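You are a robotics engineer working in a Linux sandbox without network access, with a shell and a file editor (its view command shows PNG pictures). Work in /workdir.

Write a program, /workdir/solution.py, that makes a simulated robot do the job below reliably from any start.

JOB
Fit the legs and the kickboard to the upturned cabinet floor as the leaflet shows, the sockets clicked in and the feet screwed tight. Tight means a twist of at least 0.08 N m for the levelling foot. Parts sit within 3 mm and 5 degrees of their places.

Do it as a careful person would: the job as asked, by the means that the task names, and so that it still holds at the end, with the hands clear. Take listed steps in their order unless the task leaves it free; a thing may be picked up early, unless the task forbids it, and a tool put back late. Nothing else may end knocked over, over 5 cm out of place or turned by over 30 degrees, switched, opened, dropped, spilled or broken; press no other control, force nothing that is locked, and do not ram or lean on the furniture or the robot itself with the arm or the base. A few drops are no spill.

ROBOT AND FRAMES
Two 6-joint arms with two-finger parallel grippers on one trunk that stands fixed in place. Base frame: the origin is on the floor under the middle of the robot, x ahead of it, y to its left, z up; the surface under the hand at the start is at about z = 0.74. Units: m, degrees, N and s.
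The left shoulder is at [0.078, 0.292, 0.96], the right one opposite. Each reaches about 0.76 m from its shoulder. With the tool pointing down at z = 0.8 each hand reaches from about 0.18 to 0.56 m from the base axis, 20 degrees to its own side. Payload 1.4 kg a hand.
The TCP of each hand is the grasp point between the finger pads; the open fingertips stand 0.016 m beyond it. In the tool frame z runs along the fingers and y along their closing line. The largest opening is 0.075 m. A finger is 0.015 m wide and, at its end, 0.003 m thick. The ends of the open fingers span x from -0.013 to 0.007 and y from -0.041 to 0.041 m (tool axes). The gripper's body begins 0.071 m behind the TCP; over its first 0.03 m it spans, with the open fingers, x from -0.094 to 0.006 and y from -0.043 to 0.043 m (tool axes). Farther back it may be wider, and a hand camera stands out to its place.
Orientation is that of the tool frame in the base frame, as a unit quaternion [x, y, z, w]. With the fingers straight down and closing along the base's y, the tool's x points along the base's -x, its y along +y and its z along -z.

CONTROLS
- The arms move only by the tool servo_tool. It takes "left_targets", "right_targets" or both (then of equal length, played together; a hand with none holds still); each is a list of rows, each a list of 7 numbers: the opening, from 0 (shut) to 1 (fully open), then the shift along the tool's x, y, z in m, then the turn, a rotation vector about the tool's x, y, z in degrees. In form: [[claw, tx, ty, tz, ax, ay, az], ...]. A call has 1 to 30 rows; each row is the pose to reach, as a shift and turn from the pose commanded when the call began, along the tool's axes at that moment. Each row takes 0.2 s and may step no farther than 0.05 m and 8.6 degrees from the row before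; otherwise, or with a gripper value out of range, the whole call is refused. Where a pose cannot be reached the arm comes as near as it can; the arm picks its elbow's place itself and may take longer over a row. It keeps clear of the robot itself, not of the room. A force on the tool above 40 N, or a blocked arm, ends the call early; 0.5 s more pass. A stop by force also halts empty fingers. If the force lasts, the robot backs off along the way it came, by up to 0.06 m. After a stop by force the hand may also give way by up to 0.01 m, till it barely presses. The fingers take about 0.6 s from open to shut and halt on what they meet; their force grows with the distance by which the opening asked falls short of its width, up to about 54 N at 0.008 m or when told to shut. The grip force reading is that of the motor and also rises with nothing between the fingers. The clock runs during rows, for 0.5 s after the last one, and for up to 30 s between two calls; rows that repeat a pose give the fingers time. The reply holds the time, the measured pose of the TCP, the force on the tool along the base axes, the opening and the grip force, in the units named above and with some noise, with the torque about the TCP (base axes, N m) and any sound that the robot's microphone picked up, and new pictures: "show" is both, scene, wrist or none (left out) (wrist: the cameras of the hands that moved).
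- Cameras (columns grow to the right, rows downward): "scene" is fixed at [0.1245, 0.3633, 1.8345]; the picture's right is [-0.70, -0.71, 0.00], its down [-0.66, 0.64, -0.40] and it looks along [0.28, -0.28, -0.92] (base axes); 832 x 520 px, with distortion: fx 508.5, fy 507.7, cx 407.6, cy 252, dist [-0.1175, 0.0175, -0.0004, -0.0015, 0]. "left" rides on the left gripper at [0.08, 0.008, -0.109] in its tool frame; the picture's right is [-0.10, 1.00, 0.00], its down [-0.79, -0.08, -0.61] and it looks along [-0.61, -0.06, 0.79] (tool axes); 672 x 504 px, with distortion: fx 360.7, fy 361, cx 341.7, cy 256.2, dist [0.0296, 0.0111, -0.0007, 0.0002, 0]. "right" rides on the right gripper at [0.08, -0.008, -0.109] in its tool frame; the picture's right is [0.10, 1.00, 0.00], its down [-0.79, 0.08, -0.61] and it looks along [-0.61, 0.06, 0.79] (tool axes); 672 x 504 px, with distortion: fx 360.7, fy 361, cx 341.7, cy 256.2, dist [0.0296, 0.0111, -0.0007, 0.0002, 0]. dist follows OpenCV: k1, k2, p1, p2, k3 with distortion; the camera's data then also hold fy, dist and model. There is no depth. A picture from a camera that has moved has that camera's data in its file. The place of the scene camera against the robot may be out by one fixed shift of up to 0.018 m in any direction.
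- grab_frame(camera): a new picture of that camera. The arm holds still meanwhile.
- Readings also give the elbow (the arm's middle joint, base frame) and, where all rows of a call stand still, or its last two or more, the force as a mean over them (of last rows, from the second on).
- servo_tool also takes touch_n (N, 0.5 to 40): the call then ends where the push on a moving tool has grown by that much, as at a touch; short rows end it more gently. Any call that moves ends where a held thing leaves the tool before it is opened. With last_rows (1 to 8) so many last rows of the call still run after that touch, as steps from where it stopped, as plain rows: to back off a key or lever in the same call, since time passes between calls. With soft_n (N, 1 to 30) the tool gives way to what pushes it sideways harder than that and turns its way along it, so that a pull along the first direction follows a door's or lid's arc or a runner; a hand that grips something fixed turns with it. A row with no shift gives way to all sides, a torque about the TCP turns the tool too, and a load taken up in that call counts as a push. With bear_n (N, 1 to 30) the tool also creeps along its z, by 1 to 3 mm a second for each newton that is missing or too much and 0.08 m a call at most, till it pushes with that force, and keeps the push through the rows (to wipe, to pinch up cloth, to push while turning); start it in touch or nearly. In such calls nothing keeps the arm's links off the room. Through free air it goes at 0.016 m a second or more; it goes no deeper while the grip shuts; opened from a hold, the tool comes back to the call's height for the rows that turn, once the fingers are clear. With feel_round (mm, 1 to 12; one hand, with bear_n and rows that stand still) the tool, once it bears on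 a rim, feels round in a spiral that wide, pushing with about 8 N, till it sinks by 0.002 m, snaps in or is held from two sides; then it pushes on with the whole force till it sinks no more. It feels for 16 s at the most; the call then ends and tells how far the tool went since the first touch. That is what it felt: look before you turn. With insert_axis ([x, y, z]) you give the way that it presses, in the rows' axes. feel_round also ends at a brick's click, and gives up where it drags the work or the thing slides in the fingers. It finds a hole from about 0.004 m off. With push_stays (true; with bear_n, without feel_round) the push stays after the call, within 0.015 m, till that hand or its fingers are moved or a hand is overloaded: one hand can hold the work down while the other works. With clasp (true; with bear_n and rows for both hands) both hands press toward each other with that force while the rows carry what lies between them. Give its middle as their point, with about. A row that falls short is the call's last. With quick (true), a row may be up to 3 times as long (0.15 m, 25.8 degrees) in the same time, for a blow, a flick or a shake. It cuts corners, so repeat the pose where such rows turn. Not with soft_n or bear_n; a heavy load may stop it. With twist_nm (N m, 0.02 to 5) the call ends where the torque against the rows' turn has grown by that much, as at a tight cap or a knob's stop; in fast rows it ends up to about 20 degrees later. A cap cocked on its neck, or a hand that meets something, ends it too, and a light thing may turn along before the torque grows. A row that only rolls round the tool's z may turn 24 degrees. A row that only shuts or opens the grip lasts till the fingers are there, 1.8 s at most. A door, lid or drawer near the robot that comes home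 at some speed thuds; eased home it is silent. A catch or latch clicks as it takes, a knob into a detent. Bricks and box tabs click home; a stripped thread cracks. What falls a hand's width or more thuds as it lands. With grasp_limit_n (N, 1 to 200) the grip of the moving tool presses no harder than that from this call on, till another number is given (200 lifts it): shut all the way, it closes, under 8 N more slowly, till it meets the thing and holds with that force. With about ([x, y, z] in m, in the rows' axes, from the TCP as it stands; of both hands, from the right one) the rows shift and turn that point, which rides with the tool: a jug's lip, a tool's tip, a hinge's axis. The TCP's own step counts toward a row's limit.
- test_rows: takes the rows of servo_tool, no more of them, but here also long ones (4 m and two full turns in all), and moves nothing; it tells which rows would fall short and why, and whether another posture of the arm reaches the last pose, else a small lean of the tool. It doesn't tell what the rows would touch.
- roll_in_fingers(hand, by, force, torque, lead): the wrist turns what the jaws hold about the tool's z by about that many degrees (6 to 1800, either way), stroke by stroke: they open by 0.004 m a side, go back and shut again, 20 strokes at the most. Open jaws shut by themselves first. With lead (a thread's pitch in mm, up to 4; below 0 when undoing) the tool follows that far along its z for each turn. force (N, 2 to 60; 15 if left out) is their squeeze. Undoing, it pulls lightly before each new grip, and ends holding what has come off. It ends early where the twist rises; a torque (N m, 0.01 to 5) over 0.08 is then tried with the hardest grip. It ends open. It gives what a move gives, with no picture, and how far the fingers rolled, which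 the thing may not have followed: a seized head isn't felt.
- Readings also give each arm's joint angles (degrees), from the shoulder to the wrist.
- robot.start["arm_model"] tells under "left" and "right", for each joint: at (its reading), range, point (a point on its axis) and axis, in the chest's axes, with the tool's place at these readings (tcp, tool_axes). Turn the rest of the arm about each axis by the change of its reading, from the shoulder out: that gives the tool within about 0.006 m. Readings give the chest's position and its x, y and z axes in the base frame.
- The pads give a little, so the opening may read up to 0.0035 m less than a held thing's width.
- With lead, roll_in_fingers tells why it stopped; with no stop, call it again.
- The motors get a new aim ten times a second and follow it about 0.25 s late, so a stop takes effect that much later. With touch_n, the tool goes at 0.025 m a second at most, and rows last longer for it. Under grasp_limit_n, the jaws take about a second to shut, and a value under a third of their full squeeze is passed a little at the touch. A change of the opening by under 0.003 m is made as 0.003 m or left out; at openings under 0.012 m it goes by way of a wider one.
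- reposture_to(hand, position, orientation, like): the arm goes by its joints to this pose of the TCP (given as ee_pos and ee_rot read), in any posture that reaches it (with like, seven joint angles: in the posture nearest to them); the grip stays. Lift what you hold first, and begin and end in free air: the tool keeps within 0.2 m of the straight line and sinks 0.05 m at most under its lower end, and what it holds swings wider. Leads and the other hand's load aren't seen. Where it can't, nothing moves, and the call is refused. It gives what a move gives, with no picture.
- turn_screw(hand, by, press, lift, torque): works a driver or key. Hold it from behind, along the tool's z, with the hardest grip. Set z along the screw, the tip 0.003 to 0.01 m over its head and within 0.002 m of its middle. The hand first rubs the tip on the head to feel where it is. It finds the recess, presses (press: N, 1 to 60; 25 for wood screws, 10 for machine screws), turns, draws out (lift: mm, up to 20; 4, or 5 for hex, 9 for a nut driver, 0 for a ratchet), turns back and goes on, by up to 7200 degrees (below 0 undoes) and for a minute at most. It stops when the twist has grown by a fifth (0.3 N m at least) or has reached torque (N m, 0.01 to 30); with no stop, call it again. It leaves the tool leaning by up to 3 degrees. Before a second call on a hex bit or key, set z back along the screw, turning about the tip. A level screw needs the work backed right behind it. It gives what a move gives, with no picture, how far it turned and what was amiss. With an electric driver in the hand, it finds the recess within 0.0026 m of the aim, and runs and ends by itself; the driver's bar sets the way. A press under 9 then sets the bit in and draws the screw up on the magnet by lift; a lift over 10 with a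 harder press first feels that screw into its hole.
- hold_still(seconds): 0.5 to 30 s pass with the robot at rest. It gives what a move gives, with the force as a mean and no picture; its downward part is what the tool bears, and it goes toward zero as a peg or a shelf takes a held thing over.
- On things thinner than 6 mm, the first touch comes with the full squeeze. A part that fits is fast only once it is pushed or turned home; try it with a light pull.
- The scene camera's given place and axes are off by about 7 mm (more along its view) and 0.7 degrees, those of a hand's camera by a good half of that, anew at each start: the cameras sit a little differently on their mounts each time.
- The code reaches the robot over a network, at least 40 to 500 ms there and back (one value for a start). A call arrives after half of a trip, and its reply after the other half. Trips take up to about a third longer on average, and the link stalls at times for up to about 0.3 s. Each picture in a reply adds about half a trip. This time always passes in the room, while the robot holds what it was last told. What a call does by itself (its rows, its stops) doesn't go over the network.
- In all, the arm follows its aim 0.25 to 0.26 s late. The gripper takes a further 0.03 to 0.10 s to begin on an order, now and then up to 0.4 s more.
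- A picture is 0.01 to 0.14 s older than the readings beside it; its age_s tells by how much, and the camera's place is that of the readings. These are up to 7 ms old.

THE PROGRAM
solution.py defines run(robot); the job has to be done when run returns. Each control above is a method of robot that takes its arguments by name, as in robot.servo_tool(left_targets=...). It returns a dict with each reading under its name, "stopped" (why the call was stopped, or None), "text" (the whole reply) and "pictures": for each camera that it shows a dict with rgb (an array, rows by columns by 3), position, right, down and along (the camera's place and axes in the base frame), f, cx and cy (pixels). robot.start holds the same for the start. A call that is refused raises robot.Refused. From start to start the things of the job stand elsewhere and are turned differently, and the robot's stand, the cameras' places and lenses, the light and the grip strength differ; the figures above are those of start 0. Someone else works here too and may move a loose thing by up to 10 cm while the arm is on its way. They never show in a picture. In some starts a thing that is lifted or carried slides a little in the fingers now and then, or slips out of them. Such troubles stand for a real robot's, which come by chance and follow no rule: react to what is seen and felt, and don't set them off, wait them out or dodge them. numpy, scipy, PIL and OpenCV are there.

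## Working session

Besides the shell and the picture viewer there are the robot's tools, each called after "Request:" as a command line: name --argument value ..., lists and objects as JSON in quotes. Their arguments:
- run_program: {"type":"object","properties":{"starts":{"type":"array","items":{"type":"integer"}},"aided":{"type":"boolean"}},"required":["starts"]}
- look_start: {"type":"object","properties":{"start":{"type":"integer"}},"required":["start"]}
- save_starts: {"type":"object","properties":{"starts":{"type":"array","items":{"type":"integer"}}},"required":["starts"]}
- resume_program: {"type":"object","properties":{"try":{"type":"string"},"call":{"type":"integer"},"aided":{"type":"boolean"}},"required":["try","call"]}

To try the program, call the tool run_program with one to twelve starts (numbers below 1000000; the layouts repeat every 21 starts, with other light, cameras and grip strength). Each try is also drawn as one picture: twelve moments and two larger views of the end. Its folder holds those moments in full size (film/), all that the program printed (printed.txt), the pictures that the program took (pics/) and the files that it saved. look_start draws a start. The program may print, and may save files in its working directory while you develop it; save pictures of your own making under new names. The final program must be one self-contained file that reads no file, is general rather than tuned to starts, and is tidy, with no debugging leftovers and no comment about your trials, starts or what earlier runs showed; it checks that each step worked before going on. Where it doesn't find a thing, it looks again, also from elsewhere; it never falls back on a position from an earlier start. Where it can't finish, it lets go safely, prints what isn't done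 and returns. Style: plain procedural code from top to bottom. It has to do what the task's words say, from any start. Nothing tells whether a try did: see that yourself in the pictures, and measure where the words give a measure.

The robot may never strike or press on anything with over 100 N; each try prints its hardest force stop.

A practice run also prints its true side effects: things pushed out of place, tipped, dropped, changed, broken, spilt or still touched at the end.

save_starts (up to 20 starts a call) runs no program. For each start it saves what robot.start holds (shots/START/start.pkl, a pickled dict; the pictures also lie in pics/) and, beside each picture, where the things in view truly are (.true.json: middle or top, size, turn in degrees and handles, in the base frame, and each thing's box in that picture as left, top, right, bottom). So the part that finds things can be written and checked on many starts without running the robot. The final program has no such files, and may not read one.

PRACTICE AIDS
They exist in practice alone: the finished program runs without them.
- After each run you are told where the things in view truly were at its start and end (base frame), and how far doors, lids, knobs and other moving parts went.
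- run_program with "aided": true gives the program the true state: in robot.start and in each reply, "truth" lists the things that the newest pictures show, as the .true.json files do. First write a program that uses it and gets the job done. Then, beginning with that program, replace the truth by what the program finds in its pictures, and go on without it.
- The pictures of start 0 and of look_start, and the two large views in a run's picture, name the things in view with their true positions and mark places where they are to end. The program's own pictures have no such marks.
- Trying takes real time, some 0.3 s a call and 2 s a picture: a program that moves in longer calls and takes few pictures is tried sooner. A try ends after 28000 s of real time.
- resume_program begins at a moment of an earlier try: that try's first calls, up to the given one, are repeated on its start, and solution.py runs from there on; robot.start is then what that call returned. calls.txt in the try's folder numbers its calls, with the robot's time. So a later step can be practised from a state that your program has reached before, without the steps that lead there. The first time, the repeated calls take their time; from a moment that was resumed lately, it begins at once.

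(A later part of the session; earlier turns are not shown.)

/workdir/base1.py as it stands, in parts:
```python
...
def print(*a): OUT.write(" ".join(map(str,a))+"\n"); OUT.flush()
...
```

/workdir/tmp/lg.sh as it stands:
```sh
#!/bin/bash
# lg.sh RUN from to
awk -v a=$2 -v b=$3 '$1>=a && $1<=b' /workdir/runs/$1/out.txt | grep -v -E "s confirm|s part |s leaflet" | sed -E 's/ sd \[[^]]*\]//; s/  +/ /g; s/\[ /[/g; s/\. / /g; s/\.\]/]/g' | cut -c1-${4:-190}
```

```bash
cd /workdir/tmp; bash lg.sh 048_start103 880 945 220 | tail -70; ls ../runs/048_start103 ../runs/048_start103/film; tail -30 ../runs/048_start103/out.txt | cut -c1-250
```

```text
895 2249s lean [2.17 -2.56]
895 2249s STATE step
895 2249s PLAN board [551 341 797] tilt 0 left seat 0 slant 33 pad [0 0 105] [-11 46 71 51 59 -68]
895 2249s lookout 140 [0.76 0.77 0.83] [-180.44 -72.83 118.63]
896 2249s resync l [0.2 -1.2 -1.3 2 0.3 -0.4] [-0.1 0 0.1 -0.3 -0 -0 ]
897 2255s fit m board 0.92 265 d [0.9 -0.6 -1.2 0.5 -0.3 -0.3] at [552.4 340.3 738.8] -60.1 0.8
898 2255s resync l [-0.5 0.7 1.2 -1.1 -0.9 -1 ] [0.2 -0.1 -0 0 0.1 0.1]
900 2261s resync l [-0.6 1.7 1 -1.2 -0.8 -0.9] [0.1 -0.1 -0.1 -0.1 0 0.1]
902 2265s poised 28 l tcp [545.9 351.6 879.3] err [1.1 -0.5 2.2 -0 -0.3 0.1] lag [0.4 1.7 0.8 -1.4 0.8 0.7] F [-0.6 1 2.8] T [-0.09, 0.07, -0.08] o 66 0
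903 2268s at grasp l tcp [547.6 346 848.3] err [-1.3 0.7 -1.9 0.1 0.3 0.1] lag [0.5 1.6 0.5 -1.4 0.7 0.7] F [-1 0.8 2.3] T [-0.08, 0.06, -0.1] o 66 0
904 2270s shut l tcp [548.3 346.2 848.6] lag [0.3 0.8 0.3 -0.8 0.3 0.6] F [-1.5 0.5 1.7] T [-0.12, 0.08, -0.16] o 15.9 53.1
905 2272s lifted l tcp [547.8 345.7 873.3] err [-0.4 -0.5 -10.3 -0.3 1 0 ] lag [0.2 -4.2 -1.9 0.4 -0.6 0.4] F [0.7 1 -7.4] T [0.0, -0.17, -0.05] o 15.9 52.8
906 2272s resync l [0.2 -3 -1 1.5 0.6 0.3] [-0 0.1 0.1 0 0 -0.1]
908 2283s lookout 140 [1.13 1.2 1.2 ] [-300.1 -20.8 114.19]
909 2283s resync r [-0.3 0.4 -0.5 1.3 -0.8 -0.7] [-0 0.1 -0.1 0 0 -0 ]
911 2293s ! grab_frame {'taken': ''}
911 2293s fit m board 0.86 129 d [0.6 -1.3 -0.8 0.3 -0.5 0.2] at [529 33.2 811.4] -89.2 1.8
911 2293s fit floor holes 0.87 146 d [2.5 0.8 -0.1 -0 0 0.1] at [466.8 152.1 755.9] -89.5 0.1
912 2293s resync l [0.2 1.5 -1.4 1.8 0.5 0.3] [-0 -0 -0.1 -0 -0.1 -0 ]
915 2298s ! grab_frame {'taken': ''}
915 2298s fit m board 0.81 128 d [1.6 -0.2 0.5 -0 -0.1 0.1] at [518.4 40.7 784.5] -89.3 0.6
915 2298s fit floor holes 0.78 129 d [0.2 0.2 -0 -0.1 0.1 -0.1] at [467 152.4 756 ] -89.6 0.2
915 2298s waiting [[-2.7, 3.6, 29.7], [-2.7, 4.9, 27.4]]
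918 2302s ! grab_frame {'taken': ''}
918 2302s fit m board 0.81 133 d [-0.3 0 -0.5 -0.1 0.5 -0 ] at [514.8 41.4 783.6] -89.5 1.3
918 2302s fit floor holes 0.79 129 d [-0.7 -0.4 -0 -0 0.1 0.2] at [466.3 152 756 ] -89.5 0.1
918 2302s waiting [[-3.8, 1.4, 28.8], [-3.8, 1.2, 27.0]]
921 2307s ! grab_frame {'taken': ''}
921 2307s fit m board 0.94 132 d [-0 0.1 -0.3 -0.1 -0.1 -0 ] at [517.1 39.6 784.6] -89.5 0.4
921 2307s fit floor holes 0.84 122 d [0.6 0.4 -0.3 -0.1 0.1 -0.2] at [466.9 152.4 755.7] -89.7 0.2
921 2307s waiting [[-1.7, 2.7, 29.6], [-1.7, 3.3, 27.9]]
922 2309s lower 28 0 err -0.4 -0.5 16.9 0.4 0.5 0.1 lag 0.7 -3.9 -0.9 1.4 -3.7 1.5 F 13 -3 -5 T 0.11 -0.18 -0.05
923 2309s ! grab_frame {'taken': ''}
923 2309s fit m board 0.92 146 d [-0.8 0.1 -1.9 -0.1 0.2 -0 ] at [512.9 37.3 771 ] -89.5 0.7
923 2309s fit floor holes 0.77 70 d [-1.4 -0.3 -0.1 -0.1 -0.1 0.6] at [465.5 152.1 755.9] -89.1 0.1
923 2309s sliding 28 [[0.6, 0.3, 15.8], [0.6, -1.5, 14.3]]
924 2313s lower 22 0 err -1.3 -0.2 16.4 0.2 0.5 -0.3 lag -0.1 -3.8 -1.7 2.2 -2.9 2.1 F 0 0 -9 T 0.05 -0.31 -0.14
925 2313s ! grab_frame {'taken': ''}
925 2313s fit m board 0.94 150 d [0.1 -0.4 0.2 -0.2 0.1 -0.1] at [512.7 37.2 772.6] -89.5 0.6
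925 2313s fit floor holes 0.63 61 d [-1.8 0.2 -0.5 -0.2 -0.1 0.2] at [463.7 152.3 755.5] -88.9 0.2
925 2313s sliding 22 [[1.1, 1.8, 17.3], [1.1, -0.8, 16.1]]
926 2315s lower 16 0 err 0.3 -2.4 9.3 0 0.1 -0.7 lag 0 -3.9 -0 0.4 -1.3 2.3 F 14 -4 -4 T 0.01 -0.06 -0.24
927 2315s ! grab_frame {'taken': ''}
927 2315s fit m board 0.92 131 d [0.3 1.4 -0.3 -0.1 -0.1 0.1] at [513.1 37.3 765 ] -89.5 0.1
927 2315s fit floor holes 0.72 65 d [-1.8 -1.3 -0.2 -0.1 -0.1 1.2] at [461.8 151 755.8] -87.7 0.2
927 2315s sliding 16 [[0.5, 3.7, 9.0], [0.4, -3.4, 8.8]]
928 2317s lower 11 0 err 2.3 1.1 6.2 0.2 -0.1 -0.8 lag 0.2 -3.9 -1.4 2 -1.4 2.8 F 6 -1 -6 T -0.1 -0.19 -0.31
929 2317s ! grab_frame {'taken': ''}
929 2317s fit m board 0.92 129 d [-0.5 -0.9 0.4 -0.1 -0.2 -0.1] at [514.7 38.1 762.5] -88.6 0.3
929 2317s fit floor holes 0.69 66 d [-1.3 -0.3 0.9 -0.1 -0.1 0.5] at [460.5 150.7 756.9] -87.2 0.1
929 2317s sliding 11 [[-0.1, 4.8, 5.6], [-0.1, -0.6, 4.9]]
930 2319s lower 5 0 err 2.8 0.5 0.4 0.3 -0.3 -0.8 lag 0.3 -3.9 -0.1 -2.1 -0.5 1.9 F 12 -4 -4 T 0 0.09 -0.28
931 2319s ! grab_frame {'taken': ''}
931 2319s fit m board 0.93 127 d [0.7 0.1 1.2 -0.1 -0.2 -0 ] at [516.1 38.7 757.5] -88.1 0.6
931 2319s fit floor holes 0.64 61 d [1 0.2 0.5 -0 -0.1 -0.2] at [461.6 150.9 756.5] -87.4 0.1
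931 2319s sliding 5 [[-0.4, 4.1, 1.1], [-0.5, 1.5, 0.5]]
932 2322s lower -1 2 err 3.1 0.5 -1.7 0.2 -0.6 -0.6 lag 0.3 -2.6 0 -1.7 -1.8 1.7 F 11 -2 -2 T 0.16 0.09 -0.27
933 2322s ! grab_frame {'taken': ''}
933 2322s fit m board 0.89 122 d [0 -0.8 1.7 -0.3 -0 -0 ] at [516.3 37.8 755.9] -88.1 0.6
933 2322s fit floor holes 0.67 63 d [1.1 0.6 0.2 0.1 -0 -0.4] at [462.6 151.5 756.2] -87.9 0.1
933 2322s sliding -1 [[0.5, 3.2, -0.7], [0.5, 2.1, -0.0]]
935 2325s open l tcp [515.4 46.9 865.8] lag [0.3 -1 -0.7 -0.4 -0.8 0.6] F [7.2 -1.9 -0.1] T [0.1, 0.07, -0.03] o 44.7 0
937 2327s ! grab_frame {'taken': ''}
937 2327s fit m board 0.92 126 d [-0 0 -0.1 0.1 0.1 0 ] at [516.3 37.8 755.7] -88.1 0.5
937 2327s fit floor holes 0.68 63 d [-0.6 -0.7 0.5 -0 -0.1 0.4] at [462.1 150.8 756.5] -87.4 0.1
937 2327s board [[0.2, 3.8, -1.0], [0.2, 1.2, -0.9]]
937 2327s seated? board [0.3 2.6 -0.9 0.4 -0 0 ] -0.65
938 2327s resync l [0.1 1.8 -0.4 2.4 -0.4 0.3] [-0 -0.1 -0.1 0 -0 0 ]
941 2335s resync r [-0.5 1.1 -0.2 -0.8 -1.4 -1.2] [0.1 -0.1 0.1 -0 0 0 ]
942 2341s STATE 
../runs/048_start103:
calls.txt
film
film.png
fits
log.pkl
out.txt
pics
printed.txt
solution.py

../runs/048_start103/film:
00_0s.png
01_48s.png
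02_94s.png
03_194s.png
04_342s.png
05_542s.png
06_745s.png
07_918s.png
08_1140s.png
09_1563s.png
10_1925s.png
11_2341s.png
926 2315s lower 16 0 err 0.3 -2.4 9.3 0 0.1 -0.7 lag 0 -3.9 -0 0.4 -1.3 2.3 F 14 -4 -4 T 0.01 -0.06 -0.24
927 2315s ! grab_frame {'taken': ''}
927 2315s fit m board 0.92 131 d [ 0.3  1.4 -0.3 -0.1 -0.1  0.1] sd [0.3 0.2 0.1 0.1 0.3 0.1] at [513.1  37.3 765. ] -89.5 0.1
927 2315s fit floor holes 0.72 65 d [-1.8 -1.3 -0.2 -0.1 -0.1  1.2] sd [1.4 0.5 0.7 0.1 0.5 0.5] at [461.8 151.  755.8] -87.7 0.2
927 2315s sliding 16 [[0.5, 3.7, 9.0], [0.4, -3.4, 8.8]]
928 2317s lower 11 0 err 2.3 1.1 6.2 0.2 -0.1 -0.8 lag 0.2 -3.9 -1.4 2 -1.4 2.8 F 6 -1 -6 T -0.1 -0.19 -0.31
929 2317s ! grab_frame {'taken': ''}
929 2317s fit m board 0.92 129 d [-0.5 -0.9  0.4 -0.1 -0.2 -0.1] sd [0.3 0.2 0.2 0.1 0.3 0.2] at [514.7  38.1 762.5] -88.6 0.3
929 2317s fit floor holes 0.69 66 d [-1.3 -0.3  0.9 -0.1 -0.1  0.5] sd [1.5 0.7 1.2 0.3 0.6 0.7] at [460.5 150.7 756.9] -87.2 0.1
929 2317s sliding 11 [[-0.1, 4.8, 5.6], [-0.1, -0.6, 4.9]]
930 2319s lower 5 0 err 2.8 0.5 0.4 0.3 -0.3 -0.8 lag 0.3 -3.9 -0.1 -2.1 -0.5 1.9 F 12 -4 -4 T 0 0.09 -0.28
931 2319s ! grab_frame {'taken': ''}
931 2319s fit m board 0.93 127 d [ 0.7  0.1  1.2 -0.1 -0.2 -0. ] sd [0.3 0.2 0.2 0.1 0.3 0.2] at [516.1  38.7 757.5] -88.1 0.6
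931 2319s fit floor holes 0.64 61 d [ 1.   0.2  0.5 -0.  -0.1 -0.2] sd [1.6 0.7 1.3 0.2 0.6 0.7] at [461.6 150.9 756.5] -87.4 0.1
931 2319s sliding 5 [[-0.4, 4.1, 1.1], [-0.5, 1.5, 0.5]]
932 2322s lower -1 2 err 3.1 0.5 -1.7 0.2 -0.6 -0.6 lag 0.3 -2.6 0 -1.7 -1.8 1.7 F 11 -2 -2 T 0.16 0.09 -0.27
933 2322s ! grab_frame {'taken': ''}
933 2322s fit m board 0.89 122 d [ 0.  -0.8  1.7 -0.3 -0.  -0. ] sd [0.3 0.2 0.2 0.1 0.3 0.2] at [516.3  37.8 755.9] -88.1 0.6
933 2322s fit floor holes 0.67 63 d [ 1.1  0.6  0.2  0.1 -0.  -0.4] sd [1.4 0.7 1.3 0.2 0.6 0.6] at [462.6 151.5 756.2] -87.9 0.1
933 2322s sliding -1 [[0.5, 3.2, -0.7], [0.5, 2.1, -0.0]]
935 2325s open l tcp [515.4  46.9 865.8] lag [ 0.3 -1.  -0.7 -0.4 -0.8  0.6] F [ 7.2 -1.9 -0.1] T [0.1, 0.07, -0.03] o 44.7 0
937 2327s ! grab_frame {'taken': ''}
937 2327s fit m board 0.92 126 d [-0.   0.  -0.1  0.1  0.1  0. ] sd [0.3 0.2 0.2 0.1 0.3 0.2] at [516.3  37.8 755.7] -88.1 0.5
937 2327s fit floor holes 0.68 63 d [-0.6 -0.7  0.5 -0.  -0.1  0.4] sd [1.8 0.7 1.5 0.2 0.7 0.7] at [462.1 150.8 756.5] -87.4 0.1
937 2327s board [[0.2, 3.8, -1.0], [0.2, 1.2, -0.9]]
937 2327s seated? board [ 0.3  2.6 -0.9  0.4 -0.   0. ] -0.65
938 2327s resync l [ 0.1  1.8 -0.4  2.4 -0.4  0.3] [-0.  -0.1 -0.1  0.  -0.   0. ]
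941 2335s resync r [-0.5  1.1 -0.2 -0.8 -1.4 -1.2] [ 0.1 -0.1  0.1 -0.   0.   0. ]
942 2341s STATE 
cpu 230 s
```

View /workdir/runs/048_start103/film.png

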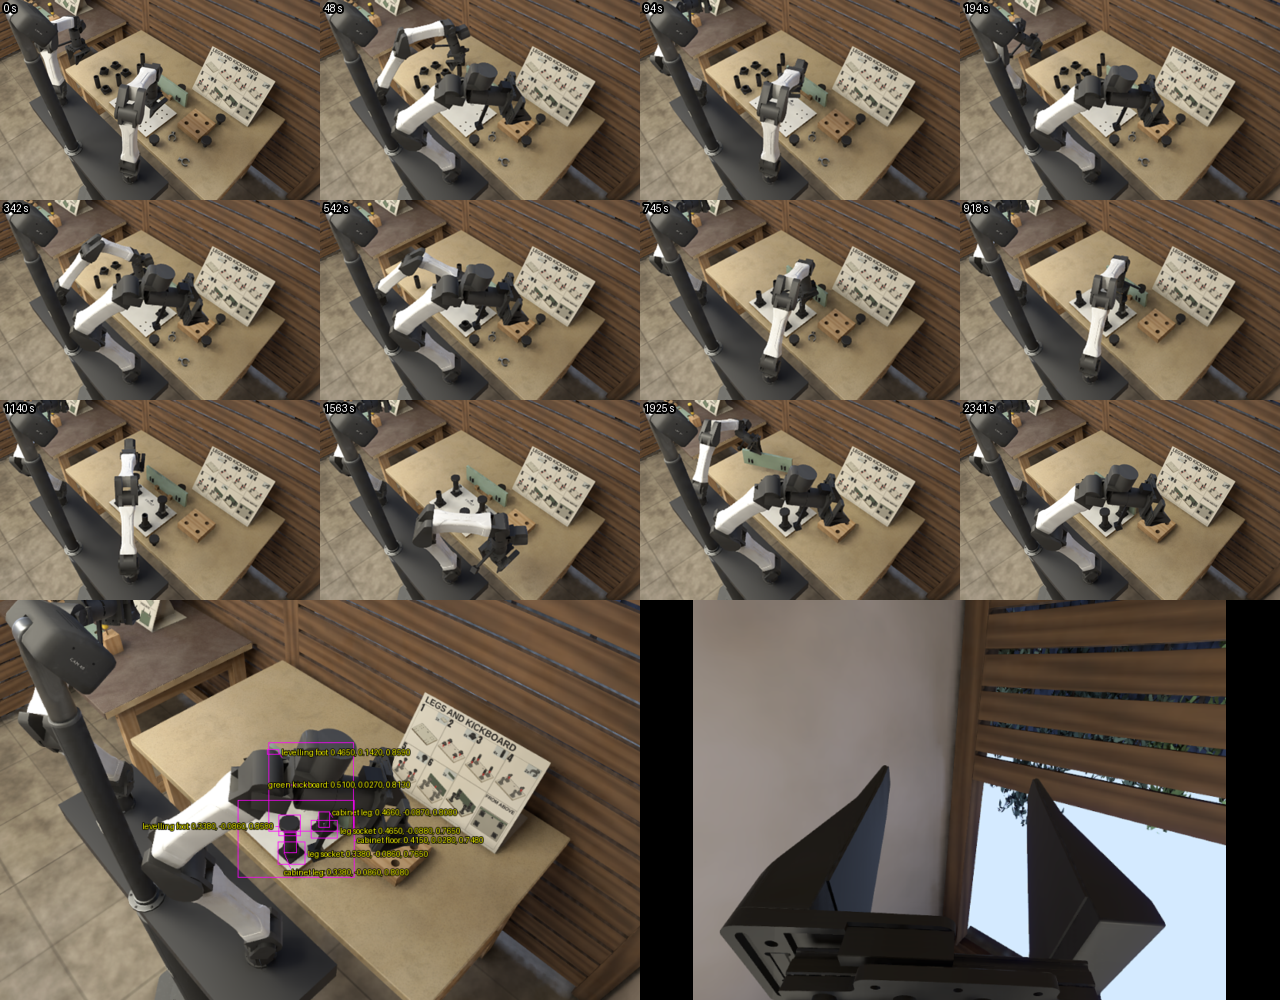

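```bash
cd /workdir; ls runs/048_start103/pics | tail -12; ls runs/048_start103/fits | tail -12; cat runs/048_start103/printed.txt | tail -5
```

```text
986_right.json
986_right.png
989_right.json
989_right.png
992_right.json
992_right.png
994_right.json
994_right.png
996_right.json
996_right.png
998_right.json
998_right.png
0925_266_m_board.jpg
0925_267_floor_holes.jpg
0927_268_m_board.jpg
0927_269_floor_holes.jpg
0929_270_m_board.jpg
0929_271_floor_holes.jpg
0931_272_m_board.jpg
0931_273_floor_holes.jpg
0933_274_m_board.jpg
0933_275_floor_holes.jpg
0937_276_m_board.jpg
0937_277_floor_holes.jpg
Trouble: a foot isn't where it was.
All parts are fitted.
batch 033 (aided 4,5,6,8,10,11,13,14,15,16,17,20): 8 ok; 11 failed; 15,17,20 died in survey (OOM with 12 parallel? 4 GB sandbox)
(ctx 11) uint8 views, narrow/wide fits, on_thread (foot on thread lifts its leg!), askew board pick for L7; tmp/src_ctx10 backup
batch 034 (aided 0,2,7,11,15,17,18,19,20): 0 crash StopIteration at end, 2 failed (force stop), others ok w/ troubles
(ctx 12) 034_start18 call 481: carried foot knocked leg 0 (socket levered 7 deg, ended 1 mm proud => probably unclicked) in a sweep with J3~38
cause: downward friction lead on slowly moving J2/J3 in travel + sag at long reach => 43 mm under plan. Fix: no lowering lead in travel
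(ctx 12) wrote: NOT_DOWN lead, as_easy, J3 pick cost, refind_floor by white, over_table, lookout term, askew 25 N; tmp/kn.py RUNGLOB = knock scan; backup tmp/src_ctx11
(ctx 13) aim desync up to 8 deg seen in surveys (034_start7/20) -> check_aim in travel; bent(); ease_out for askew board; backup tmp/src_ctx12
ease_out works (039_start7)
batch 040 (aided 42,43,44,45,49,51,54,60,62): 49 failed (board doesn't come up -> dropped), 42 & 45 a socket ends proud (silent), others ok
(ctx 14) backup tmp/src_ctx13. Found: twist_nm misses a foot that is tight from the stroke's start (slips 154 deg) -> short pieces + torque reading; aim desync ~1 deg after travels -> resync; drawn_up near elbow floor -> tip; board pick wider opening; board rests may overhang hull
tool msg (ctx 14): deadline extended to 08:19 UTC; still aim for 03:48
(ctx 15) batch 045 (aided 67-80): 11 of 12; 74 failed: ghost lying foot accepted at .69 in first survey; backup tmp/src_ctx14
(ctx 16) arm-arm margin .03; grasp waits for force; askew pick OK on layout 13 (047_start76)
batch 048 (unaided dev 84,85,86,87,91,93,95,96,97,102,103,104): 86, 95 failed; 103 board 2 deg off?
```

```bash
cd /workdir; python3 - <<'E'
import cv2,glob,numpy as np
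fs=[glob.glob('runs/048_start103/fits/%s*'%p)[0] for p in ('0921_*floor','0923_*floor','0927_*floor','0937_*floor')]
ims=[cv2.imread(f) for f in fs]
print([i.shape for i in ims])
im=np.vstack([np.hstack(ims[:2]),np.hstack(ims[2:])])
cv2.imwrite('tmp/a.png',cv2.resize(im,None,fx=1400/im.shape[1],fy=1400/im.shape[1],interpolation=cv2.INTER_AREA))
E
grep -n "fit floor" runs/048_start103/out.txt | awk '{print $1,$2,$6,$7,$(NF-1)}' | tail -40 | tr '\n' ';'; cat src/p20_vision.py
```

```text
[(300, 300, 3), (300, 300, 3), (300, 300, 3), (300, 300, 3)]
426:346 823s 0.91 226 -89.4;430:348 827s 0.88 233 -89.5;438:354 843s 0.94 390 -89.4;441:357 848s 0.95 328 -89.6;457:372 890s 0.83 375 -89.6;461:374 894s 0.87 363 -89.6;467:378 900s 0.87 364 -89.7;470:381 906s 0.89 333 -89.6;528:447 1074s 0.93 560 -89.2;544:462 1116s 0.78 109 -89.4;546:464 1120s 0.81 110 -89.4;548:466 1123s 0.83 109 -89.6;552:468 1127s 0.70 128 -89.8;558:472 1134s 0.78 135 -89.6;561:475 1140s 0.72 44 -89.8;616:538 1310s 0.83 394 -89.5;631:553 1352s 0.95 457 -89.5;633:555 1355s 0.93 446 -89.5;637:557 1359s 0.95 486 -89.5;643:561 1366s 0.92 481 -89.7;646:564 1371s 0.97 446 -89.5;703:629 1543s 0.92 317 -89.5;1086:818 2054s 0.98 472 -89.6;1088:820 2058s 0.96 455 -89.7;1090:822 2061s 0.97 467 -89.7;1094:824 2066s 0.97 480 -89.6;1100:828 2072s 0.96 473 -89.6;1103:831 2077s 0.98 404 -89.5;1160:895 2249s 0.99 230 -89.6;1178:911 2293s 0.87 146 -89.5;1182:915 2298s 0.78 129 -89.6;1186:918 2302s 0.79 129 -89.5;1190:921 2307s 0.84 122 -89.7;1195:923 2309s 0.77 70 -89.1;1200:925 2313s 0.63 61 -88.9;1205:927 2315s 0.72 65 -87.7;1210:929 2317s 0.69 66 -87.2;1215:931 2319s 0.64 61 -87.4;1220:933 2322s 0.67 63 -87.9;1225:937 2327s 0.68 63 -87.4;# ---------------------------------------------------------------- edge fitting

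# Nominal colours, as parts of the floor's white; a pair of them gives the channel of an edge.
COLOURS = np.array([[0.78, 0.67, 0.48], [0.18, 0.18, 0.19], [0.5, 0.52, 0.55], [1.0, 1.0, 1.0],
                    [0.52, 0.64, 0.54], [0.85, 0.62, 0.42], [0.03, 0.03, 0.03], [0.3, 0.26, 0.2],
                    [0.2, 0.2, 0.2], [0.6, 0.5, 0.35]])


def edge_channels():
    """Per pair (inside, outside) the mix of colours that rises outward, or zeros."""
    table = np.zeros((len(COLOURS), len(COLOURS), 3))
    for a, b in ((BLACK, TOP), (BLACK, WHITE), (BLACK, GREEN), (BLACK, WOOD), (BLACK, GREY),
                 (BLACK, RIM), (VOID, BLACK), (HOLE, WHITE), (HOLE, WOOD),
                 (TOP, WHITE), (RIM, WHITE), (WOOD, WHITE), (HAND, WHITE), (HAND, TOP),
                 (HAND, GREEN), (HAND, WOOD), (HAND, RIM)):
        table[a, b] = unit(COLOURS[b] - COLOURS[a])
    for a in (GREY, GREEN):
        for b in (TOP, WOOD, RIM):
            table[a, b] = (1.6, 0.0, -1.5) if a == GREY else (2.0, -1.7, 0.0)
    table[GREY, GREEN] = (-1.0, 2.0, -1.0)
    table[GREY, WHITE] = (2.5, 0.3, -2.3)
    table[GREEN, WHITE] = (1.6, -2.6, 1.0)
    return table - table.transpose(1, 0, 2)


CHANNELS = edge_channels()


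def make_view(picture, pose, white):
    return {"rgb": picture["rgb"], "white": np.float32(white), "pose": pose,
            "f": np.array([picture["f"], picture.get("fy", picture["f"])]),
            "centre": np.array([picture["cx"], picture["cy"]]),
            "dist": np.array(picture.get("dist", np.zeros(5)), float), "own": []}


def colours_of(view):
    """The view's picture, as parts of the floor's white."""
    return cv2.transform(view["rgb"].astype(np.float32), np.diag(1 / view["white"]))


def to_pixels(view, xy):
    k1, k2, p1, p2, k3 = view["dist"]
    x, y = xy[..., 0], xy[..., 1]
    r = np.minimum(x * x + y * y, 2.0)
    gain = 1 + r * (k1 + r * (k2 + r * k3))
    bent = np.stack([x * gain + 2 * p1 * x * y + p2 * (r + 2 * x * x),
                     y * gain + 2 * p2 * x * y + p1 * (r + 2 * y * y)], -1)
    return bent * view["f"] + view["centre"]


def project(view, points):
    local = apply(inverse(view["pose"]), points)
    return to_pixels(view, local[..., :2] / np.maximum(local[..., 2:], 1e-3))


def to_rays(view, pixels):
    lens = np.array([[view["f"][0], 0, view["centre"][0]], [0, view["f"][1], view["centre"][1]],
                     [0, 0, 1]])
    xy = cv2.undistortPoints(np.array(pixels, float).reshape(-1, 1, 2), lens, view["dist"])[:, 0]
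    return np.c_[xy, np.ones(len(xy))] @ view["pose"][:3, :3].T


def on_level(view, pixels, height):
    rays = to_rays(view, pixels)
    eye = view["pose"][:3, 3]
    return eye + rays * (height - eye[2]) / np.minimum(rays[:, 2:], -1e-3)


def inside_picture(view, pixels, margin):
    rows, columns = view["rgb"].shape[:2]
    return ((pixels > margin) & (pixels < np.array([columns, rows]) - 1 - margin)).all(-1)


def cast(view, things, xy):
    """Material, depth and index of the thing that each ray meets first."""
    rays = np.c_[xy, np.ones(len(xy))]
    depth = np.full(len(rays), np.inf)
    material = np.full(len(rays), TOP)
    owner = np.full(len(rays), -1)
    ways = unit(rays)
    for index, thing in enumerate(things):
        pose = inverse(view["pose"]) @ thing["pose"]
        for piece in SHAPES[thing["kind"]]:
            middle = apply(pose, piece["middle"])
            along = ways @ middle
            near = np.nonzero((middle @ middle - along ** 2 < piece["radius"] ** 2)
                              & (along > -piece["radius"]))[0]
            if not len(near):
                continue
            normals = piece["planes"][:, :3] @ pose[:3, :3].T
            slope = rays[near] @ normals.T
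            slope[np.abs(slope) < 1e-12] = 1e-12
            reach = (normals @ pose[:3, 3] - piece["planes"][:, 3]) / slope
            enter = np.where(slope < 0, reach, -np.inf).max(1)
            leave = np.where(slope > 0, reach, np.inf).min(1)
            enter -= 0.004 * (piece["material"] == VOID) * (enter < leave)
            hit = (enter < leave) & (enter > 0) & (enter < depth[near])
            depth[near[hit]], material[near[hit]] = enter[hit], piece["material"]
            owner[near[hit]] = index
    return material, depth, owner


def outline(view, things, spacing):
    """Points on the outlines of the things' pieces (camera frame), and outward normals."""
    points, normals = [np.zeros((0, 3))], [np.zeros((0, 2))]
    for thing in things:
        pose = inverse(view["pose"]) @ thing["pose"]
        eye = inverse(pose)[:3, 3]
        for piece in SHAPES[thing["kind"]]:
            if not piece["traced"]:
                continue
            facing = piece["faces"][:, :3] @ eye + piece["faces"][:, 3] > 0
            rim = facing[piece["between"][:, 0]] != facing[piece["between"][:, 1]]
            ends = apply(pose, piece["edges"][rim])
            ends = ends[ends[:, :, 2].max(1) > 0.03]
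            if not len(ends):
                continue
            length = np.linalg.norm(ends[:, 1] - ends[:, 0], axis=1)
            total = np.r_[0, np.cumsum(length)]
            middle = apply(pose, piece["middle"])
            gap = spacing * np.linalg.norm(middle) / view["f"][0] * piece["sparse"]
            marks = np.arange(gap / 2, total[-1], gap)
            which = np.searchsorted(total, marks) - 1
            way = ends[which, 1] - ends[which, 0]
            spot = ends[which, 0] + way * ((marks - total[which]) / length[which])[:, None]
            plane = np.cross(spot, way)
            plane *= -np.sign(plane @ middle)[:, None]
            ahead = spot[:, 2] > 0.03
            points.append(spot[ahead])
            normals.append(unit(plane[ahead, :2]))
    return np.vstack(points), np.vstack(normals)


def over_table(view, points):
    """Whether the table lies behind each point (camera frame)."""
    eye, rays = view["pose"][:3, 3], unit(points) @ view["pose"][:3, :3].T
    spots = eye[:2] + rays[:, :2] * (TABLE - eye[2]) / np.minimum(rays[:, 2:], -1e-3)
    return ((spots > AREA[0]) & (spots < AREA[1])).all(1)


def visible_edges(view, things, others, reach, spacing=3.0):
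    """Outline points that show a colour step: base frame place, normal and channel of each."""
    points, normals = outline(view, things, spacing)
    xy = points[:, :2] / points[:, 2:]
    keep = (np.abs(xy) < 1.3).all(1) & inside_picture(view, to_pixels(view, xy), reach + 3)
    points, normals, xy = points[keep], normals[keep], xy[keep]
    scene = things + others + view["own"]
    offsets = np.array([-1.0, 1.5, 3.0, -3.0 - reach, 3.0 + reach]) / view["f"][0]
    probes = (xy[None] + offsets[:, None, None] * normals[None]).reshape(-1, 2)
    material, depth, owner = (a.reshape(5, -1) for a in cast(view, scene, probes))
    channel = CHANNELS[material[0], material[1]]
    keep = (owner[0] >= 0) & (owner[0] < len(things)) & channel.any(1)
    keep &= (material[1] == material[2]) & (depth[0] > points[:, 2] - 0.02)
    keep &= (depth[1] > points[:, 2] - 0.004) | (owner[1] == owner[0])
    keep &= ~((material == HAND) & (material[0] != HAND)).any(0)
    keep &= (material[0] != GREEN) | (owner[1] >= 0) | over_table(view, points)
    return apply(view["pose"], points[keep]), normals[keep], channel[keep]


def find_steps(view, points, normals, channel, reach):
    """How far along its normal each edge lies in the picture (pixels), and its strength."""
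    ticks = np.arange(-reach - 3, reach + 3.01, 0.5)
    across = normals[:, ::-1] * (1, -1)
    line = project(view, points)[:, None] + ticks[None, :, None] * normals[:, None]
    picture, profile = colours_of(view), 0
    for side in (-1.0, 0.0, 1.0):
        spots = (line + side * across[:, None]).astype(np.float32)
        profile = profile + cv2.remap(picture, spots[..., 0], spots[..., 1], cv2.INTER_LINEAR,
                                      borderMode=cv2.BORDER_REPLICATE) / 3
    slope = ndimage.gaussian_filter1d((profile * channel[:, None]).sum(2), 1.6, order=1) * 2
    peak = (slope[:, 6:-6] >= slope[:, 5:-7]) & (slope[:, 6:-6] > slope[:, 7:-5])
    score = slope[:, 6:-6] * peak * np.exp(-0.5 * (ticks[6:-6] / reach) ** 2)
    best = score.argmax(1) + 6
    rows = np.arange(len(best))
    before, at, after = slope[rows, best - 1], slope[rows, best], slope[rows, best + 1]
    fine = np.clip((after - before) / np.maximum(2 * (2 * at - before - after), 1e-9), -1, 1)
    return ticks[best] + 0.5 * fine, np.where(score.max(1) > 0, at, 0.0)


def edge_rows(view, points, normals, origin):
    """Pixels along each normal per shift and turn of the points about the origin."""
    local = apply(inverse(view["pose"]), points)
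    xy = local[:, :2] / local[:, 2:]
    pull = np.c_[normals, -(normals * xy).sum(1)] * view["f"][0] / local[:, 2:]
    pull = pull @ view["pose"][:3, :3].T
    return np.c_[pull, np.cross(points - origin, pull)]


def fit_edges(views, things, others, slack, reaches=(10, 5, 3, 2), centre=None, spacing=3.0):
    """Move the things as one until their outlines lie on the pictures' edges.

    slack gives the deviations allowed from centre (left out: the first thing's pose). The result
    holds the first thing's pose, the information on it, the number of edges that should show, and
    the share and count of them that agree.
    """
    pose = things[0]["pose"]
    centre = pose if centre is None else centre
    prior = np.diag(1 / np.asarray(slack) ** 2)
    result = {"pose": pose, "info": np.zeros((6, 6)), "share": 0.0, "count": 0, "edges": 0}
    for reach in reaches:
        change = pose @ inverse(things[0]["pose"])
        placed = [{"kind": t["kind"], "pose": change @ t["pose"]} for t in things]
        terms = []
        for view in views:
            points, normals, channel = visible_edges(view, placed, others, reach, spacing)
            if len(points):
                miss, strength = find_steps(view, points, normals, channel, reach)
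                terms.append(np.c_[edge_rows(view, points, normals, pose[:3, 3]), miss,
                                   np.clip(strength / 0.012 - 0.3, 0, 1)])
        if sum(map(len, terms)) < 8:
            continue
        terms = np.vstack(terms)
        rows, miss, clear = terms[:, :6], terms[:, 6], terms[:, 7]
        back, step = step_between(pose, centre), np.zeros(6)
        for width in np.geomspace(reach, max(0.12 * reach, 0.35), 6):
            weight = clear / (1 + ((miss - rows @ step) / width) ** 2) ** 2
            info = (rows.T * weight) @ rows / max(0.7, 0.15 * reach) ** 2
            pull = rows.T @ (weight * miss) / max(0.7, 0.15 * reach) ** 2
            step = np.linalg.solve(info + prior, pull + prior @ back)
        pose = moved(pose, step)
        agree = (np.abs(miss - rows @ step) < 0.9) & (clear > 0.3)
        result = {"pose": pose, "info": info, "share": agree.mean(), "count": int(agree.sum()),
                  "edges": len(agree)}
    return result
```

View /workdir/tmp/a.png

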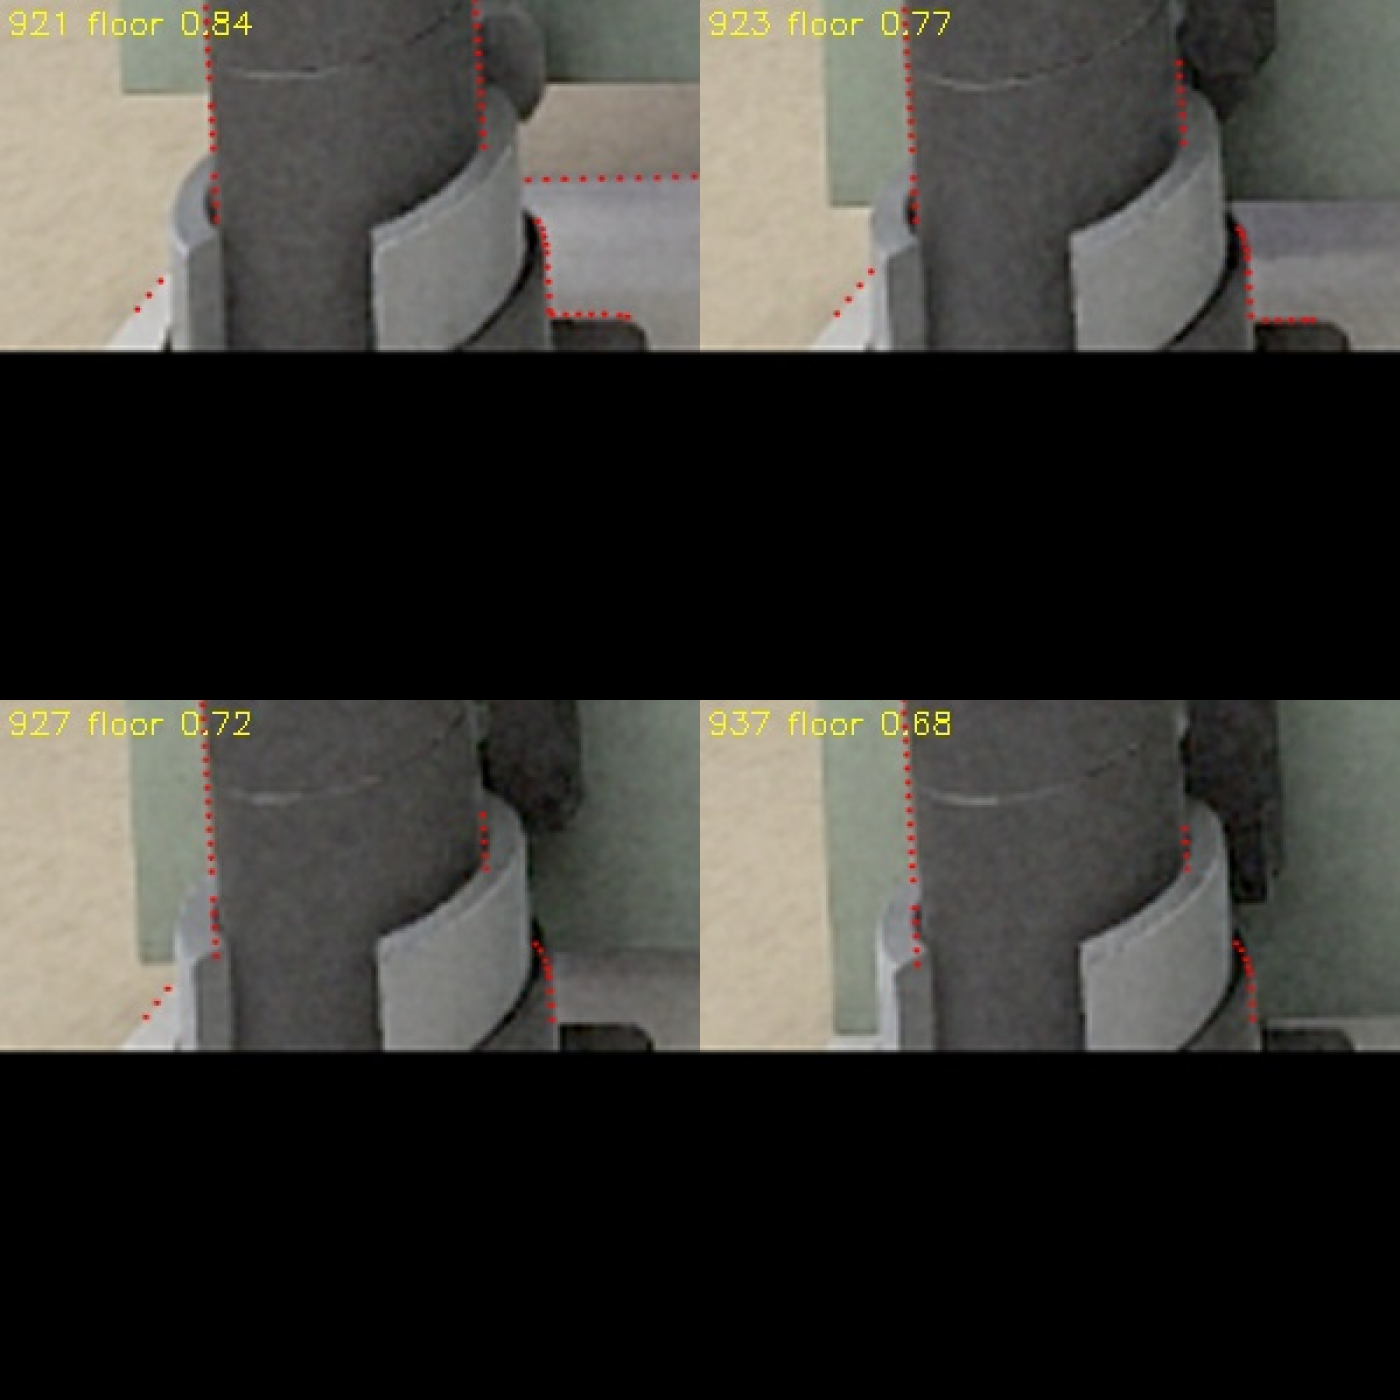

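```bash
cd /workdir; ls runs/048_start103/pics | grep png | sort -n | tail -14 | tr '\n' ' '; python3 - <<'E'
import cv2,glob,numpy as np,os
fs=sorted(glob.glob('runs/048_start103/pics/*right.png'),key=lambda f:int(os.path.basename(f).split('_')[0]))
ims=[cv2.imread(f) for f in (fs[-8],fs[-1])]
cv2.imwrite('tmp/a.png',np.hstack(ims))
E
sed -n 1,400p src/p50_calibration.py | grep -n "def lookouts" -A42
```

```text
973_left.png 974_left.png 982_right.png 986_right.png 989_right.png 992_right.png 994_right.png 996_right.png 998_right.png 1000_right.png 1002_right.png 1004_right.png 1007_left.png 1008_right.png 190:def lookouts(hand, point, distances, count):
191-    """Random postures from which the camera has the point, or one each, clear of the fingers."""
192-    random = WORLD["random"]
193-    turns = hand_turn(bearing_of(hand, point) + random.uniform(-80, 80, count) * DEG,
194-                      random.uniform(-35, 70, count) * DEG, random.uniform(-35, 35, count) * DEG)
195-    spots = np.c_[random.uniform(-0.3, 0.3, count), random.uniform(-0.42, -0.15, count),
196-                  np.ones(count)]
197-    spots = apply(ARMS[hand]["seat"], unit(spots) * random.uniform(*distances, (count, 1)))
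198-    postures = joints_for(hand, frame(turns, point - (turns @ spots[..., None])[..., 0]))
199-    return postures[leeway(postures) > 3 * DEG]
200-
201-
202-def high_and_clear(hand, postures, height):
203-    """Those postures that keep the hand above all that may stand on the table."""
204-    tips = apply(tool_at(hand, postures), hand_balls(WIDEST)[:, :3])
205-    postures = postures[(tips[..., 2] - 0.8 * np.maximum(tips[..., 0] - 0.55, 0)).min(1) > height]
206-    postures = postures[postures[:, 2] > 38 * DEG]
207-    return postures[room(hand, postures) > 0.04]
208-
209-
210-def calibration_tour(hand, count=12):
211-    """Look at the floor from postures that differ as much as they can."""
212-    middle = WORLD["floor"]["pose"][:3, 3] if WORLD["floor"] else np.array([0.38, 0.06, FLOOR_TOP])
213-    postures = high_and_clear(hand, lookouts(hand, middle, (0.28, 0.42), 4000), 0.935)
214-    postures = postures[tool_at(hand, postures)[:, 2, 2] < -np.cos(50 * DEG)]
215-    scale = np.array([3.0, 1.5, 1.0, 1.0, 1.5, 0.7])
216-    chosen = [np.argmin(np.abs((postures - np.median(postures, 0)) * scale).sum(1))]
217-    while len(chosen) < count:
218-        chosen.append(np.argmax(cdist(postures * scale, postures[chosen] * scale).min(1)))
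219-    todo, seen = list(postures[chosen]), 0
220-    while todo:
221-        near = int(np.argmin([np.abs(q - posture(hand)).sum() for q in todo])) if seen else 0
222-        view = hand_view(hand, travel(hand, todo.pop(near), rest=2, show="wrist"))
223-        fit = sight_floor(view)
224-        if fit is None:
225-            continue
226-        if not WORLD["floor"]:
227-            know_floor(view, fit)
228-        if not seen:
229-            balance_white(view, fit["pose"])
230-        seen += 1
231-        add_sighting(view, fit)
232-        calibrate()
```

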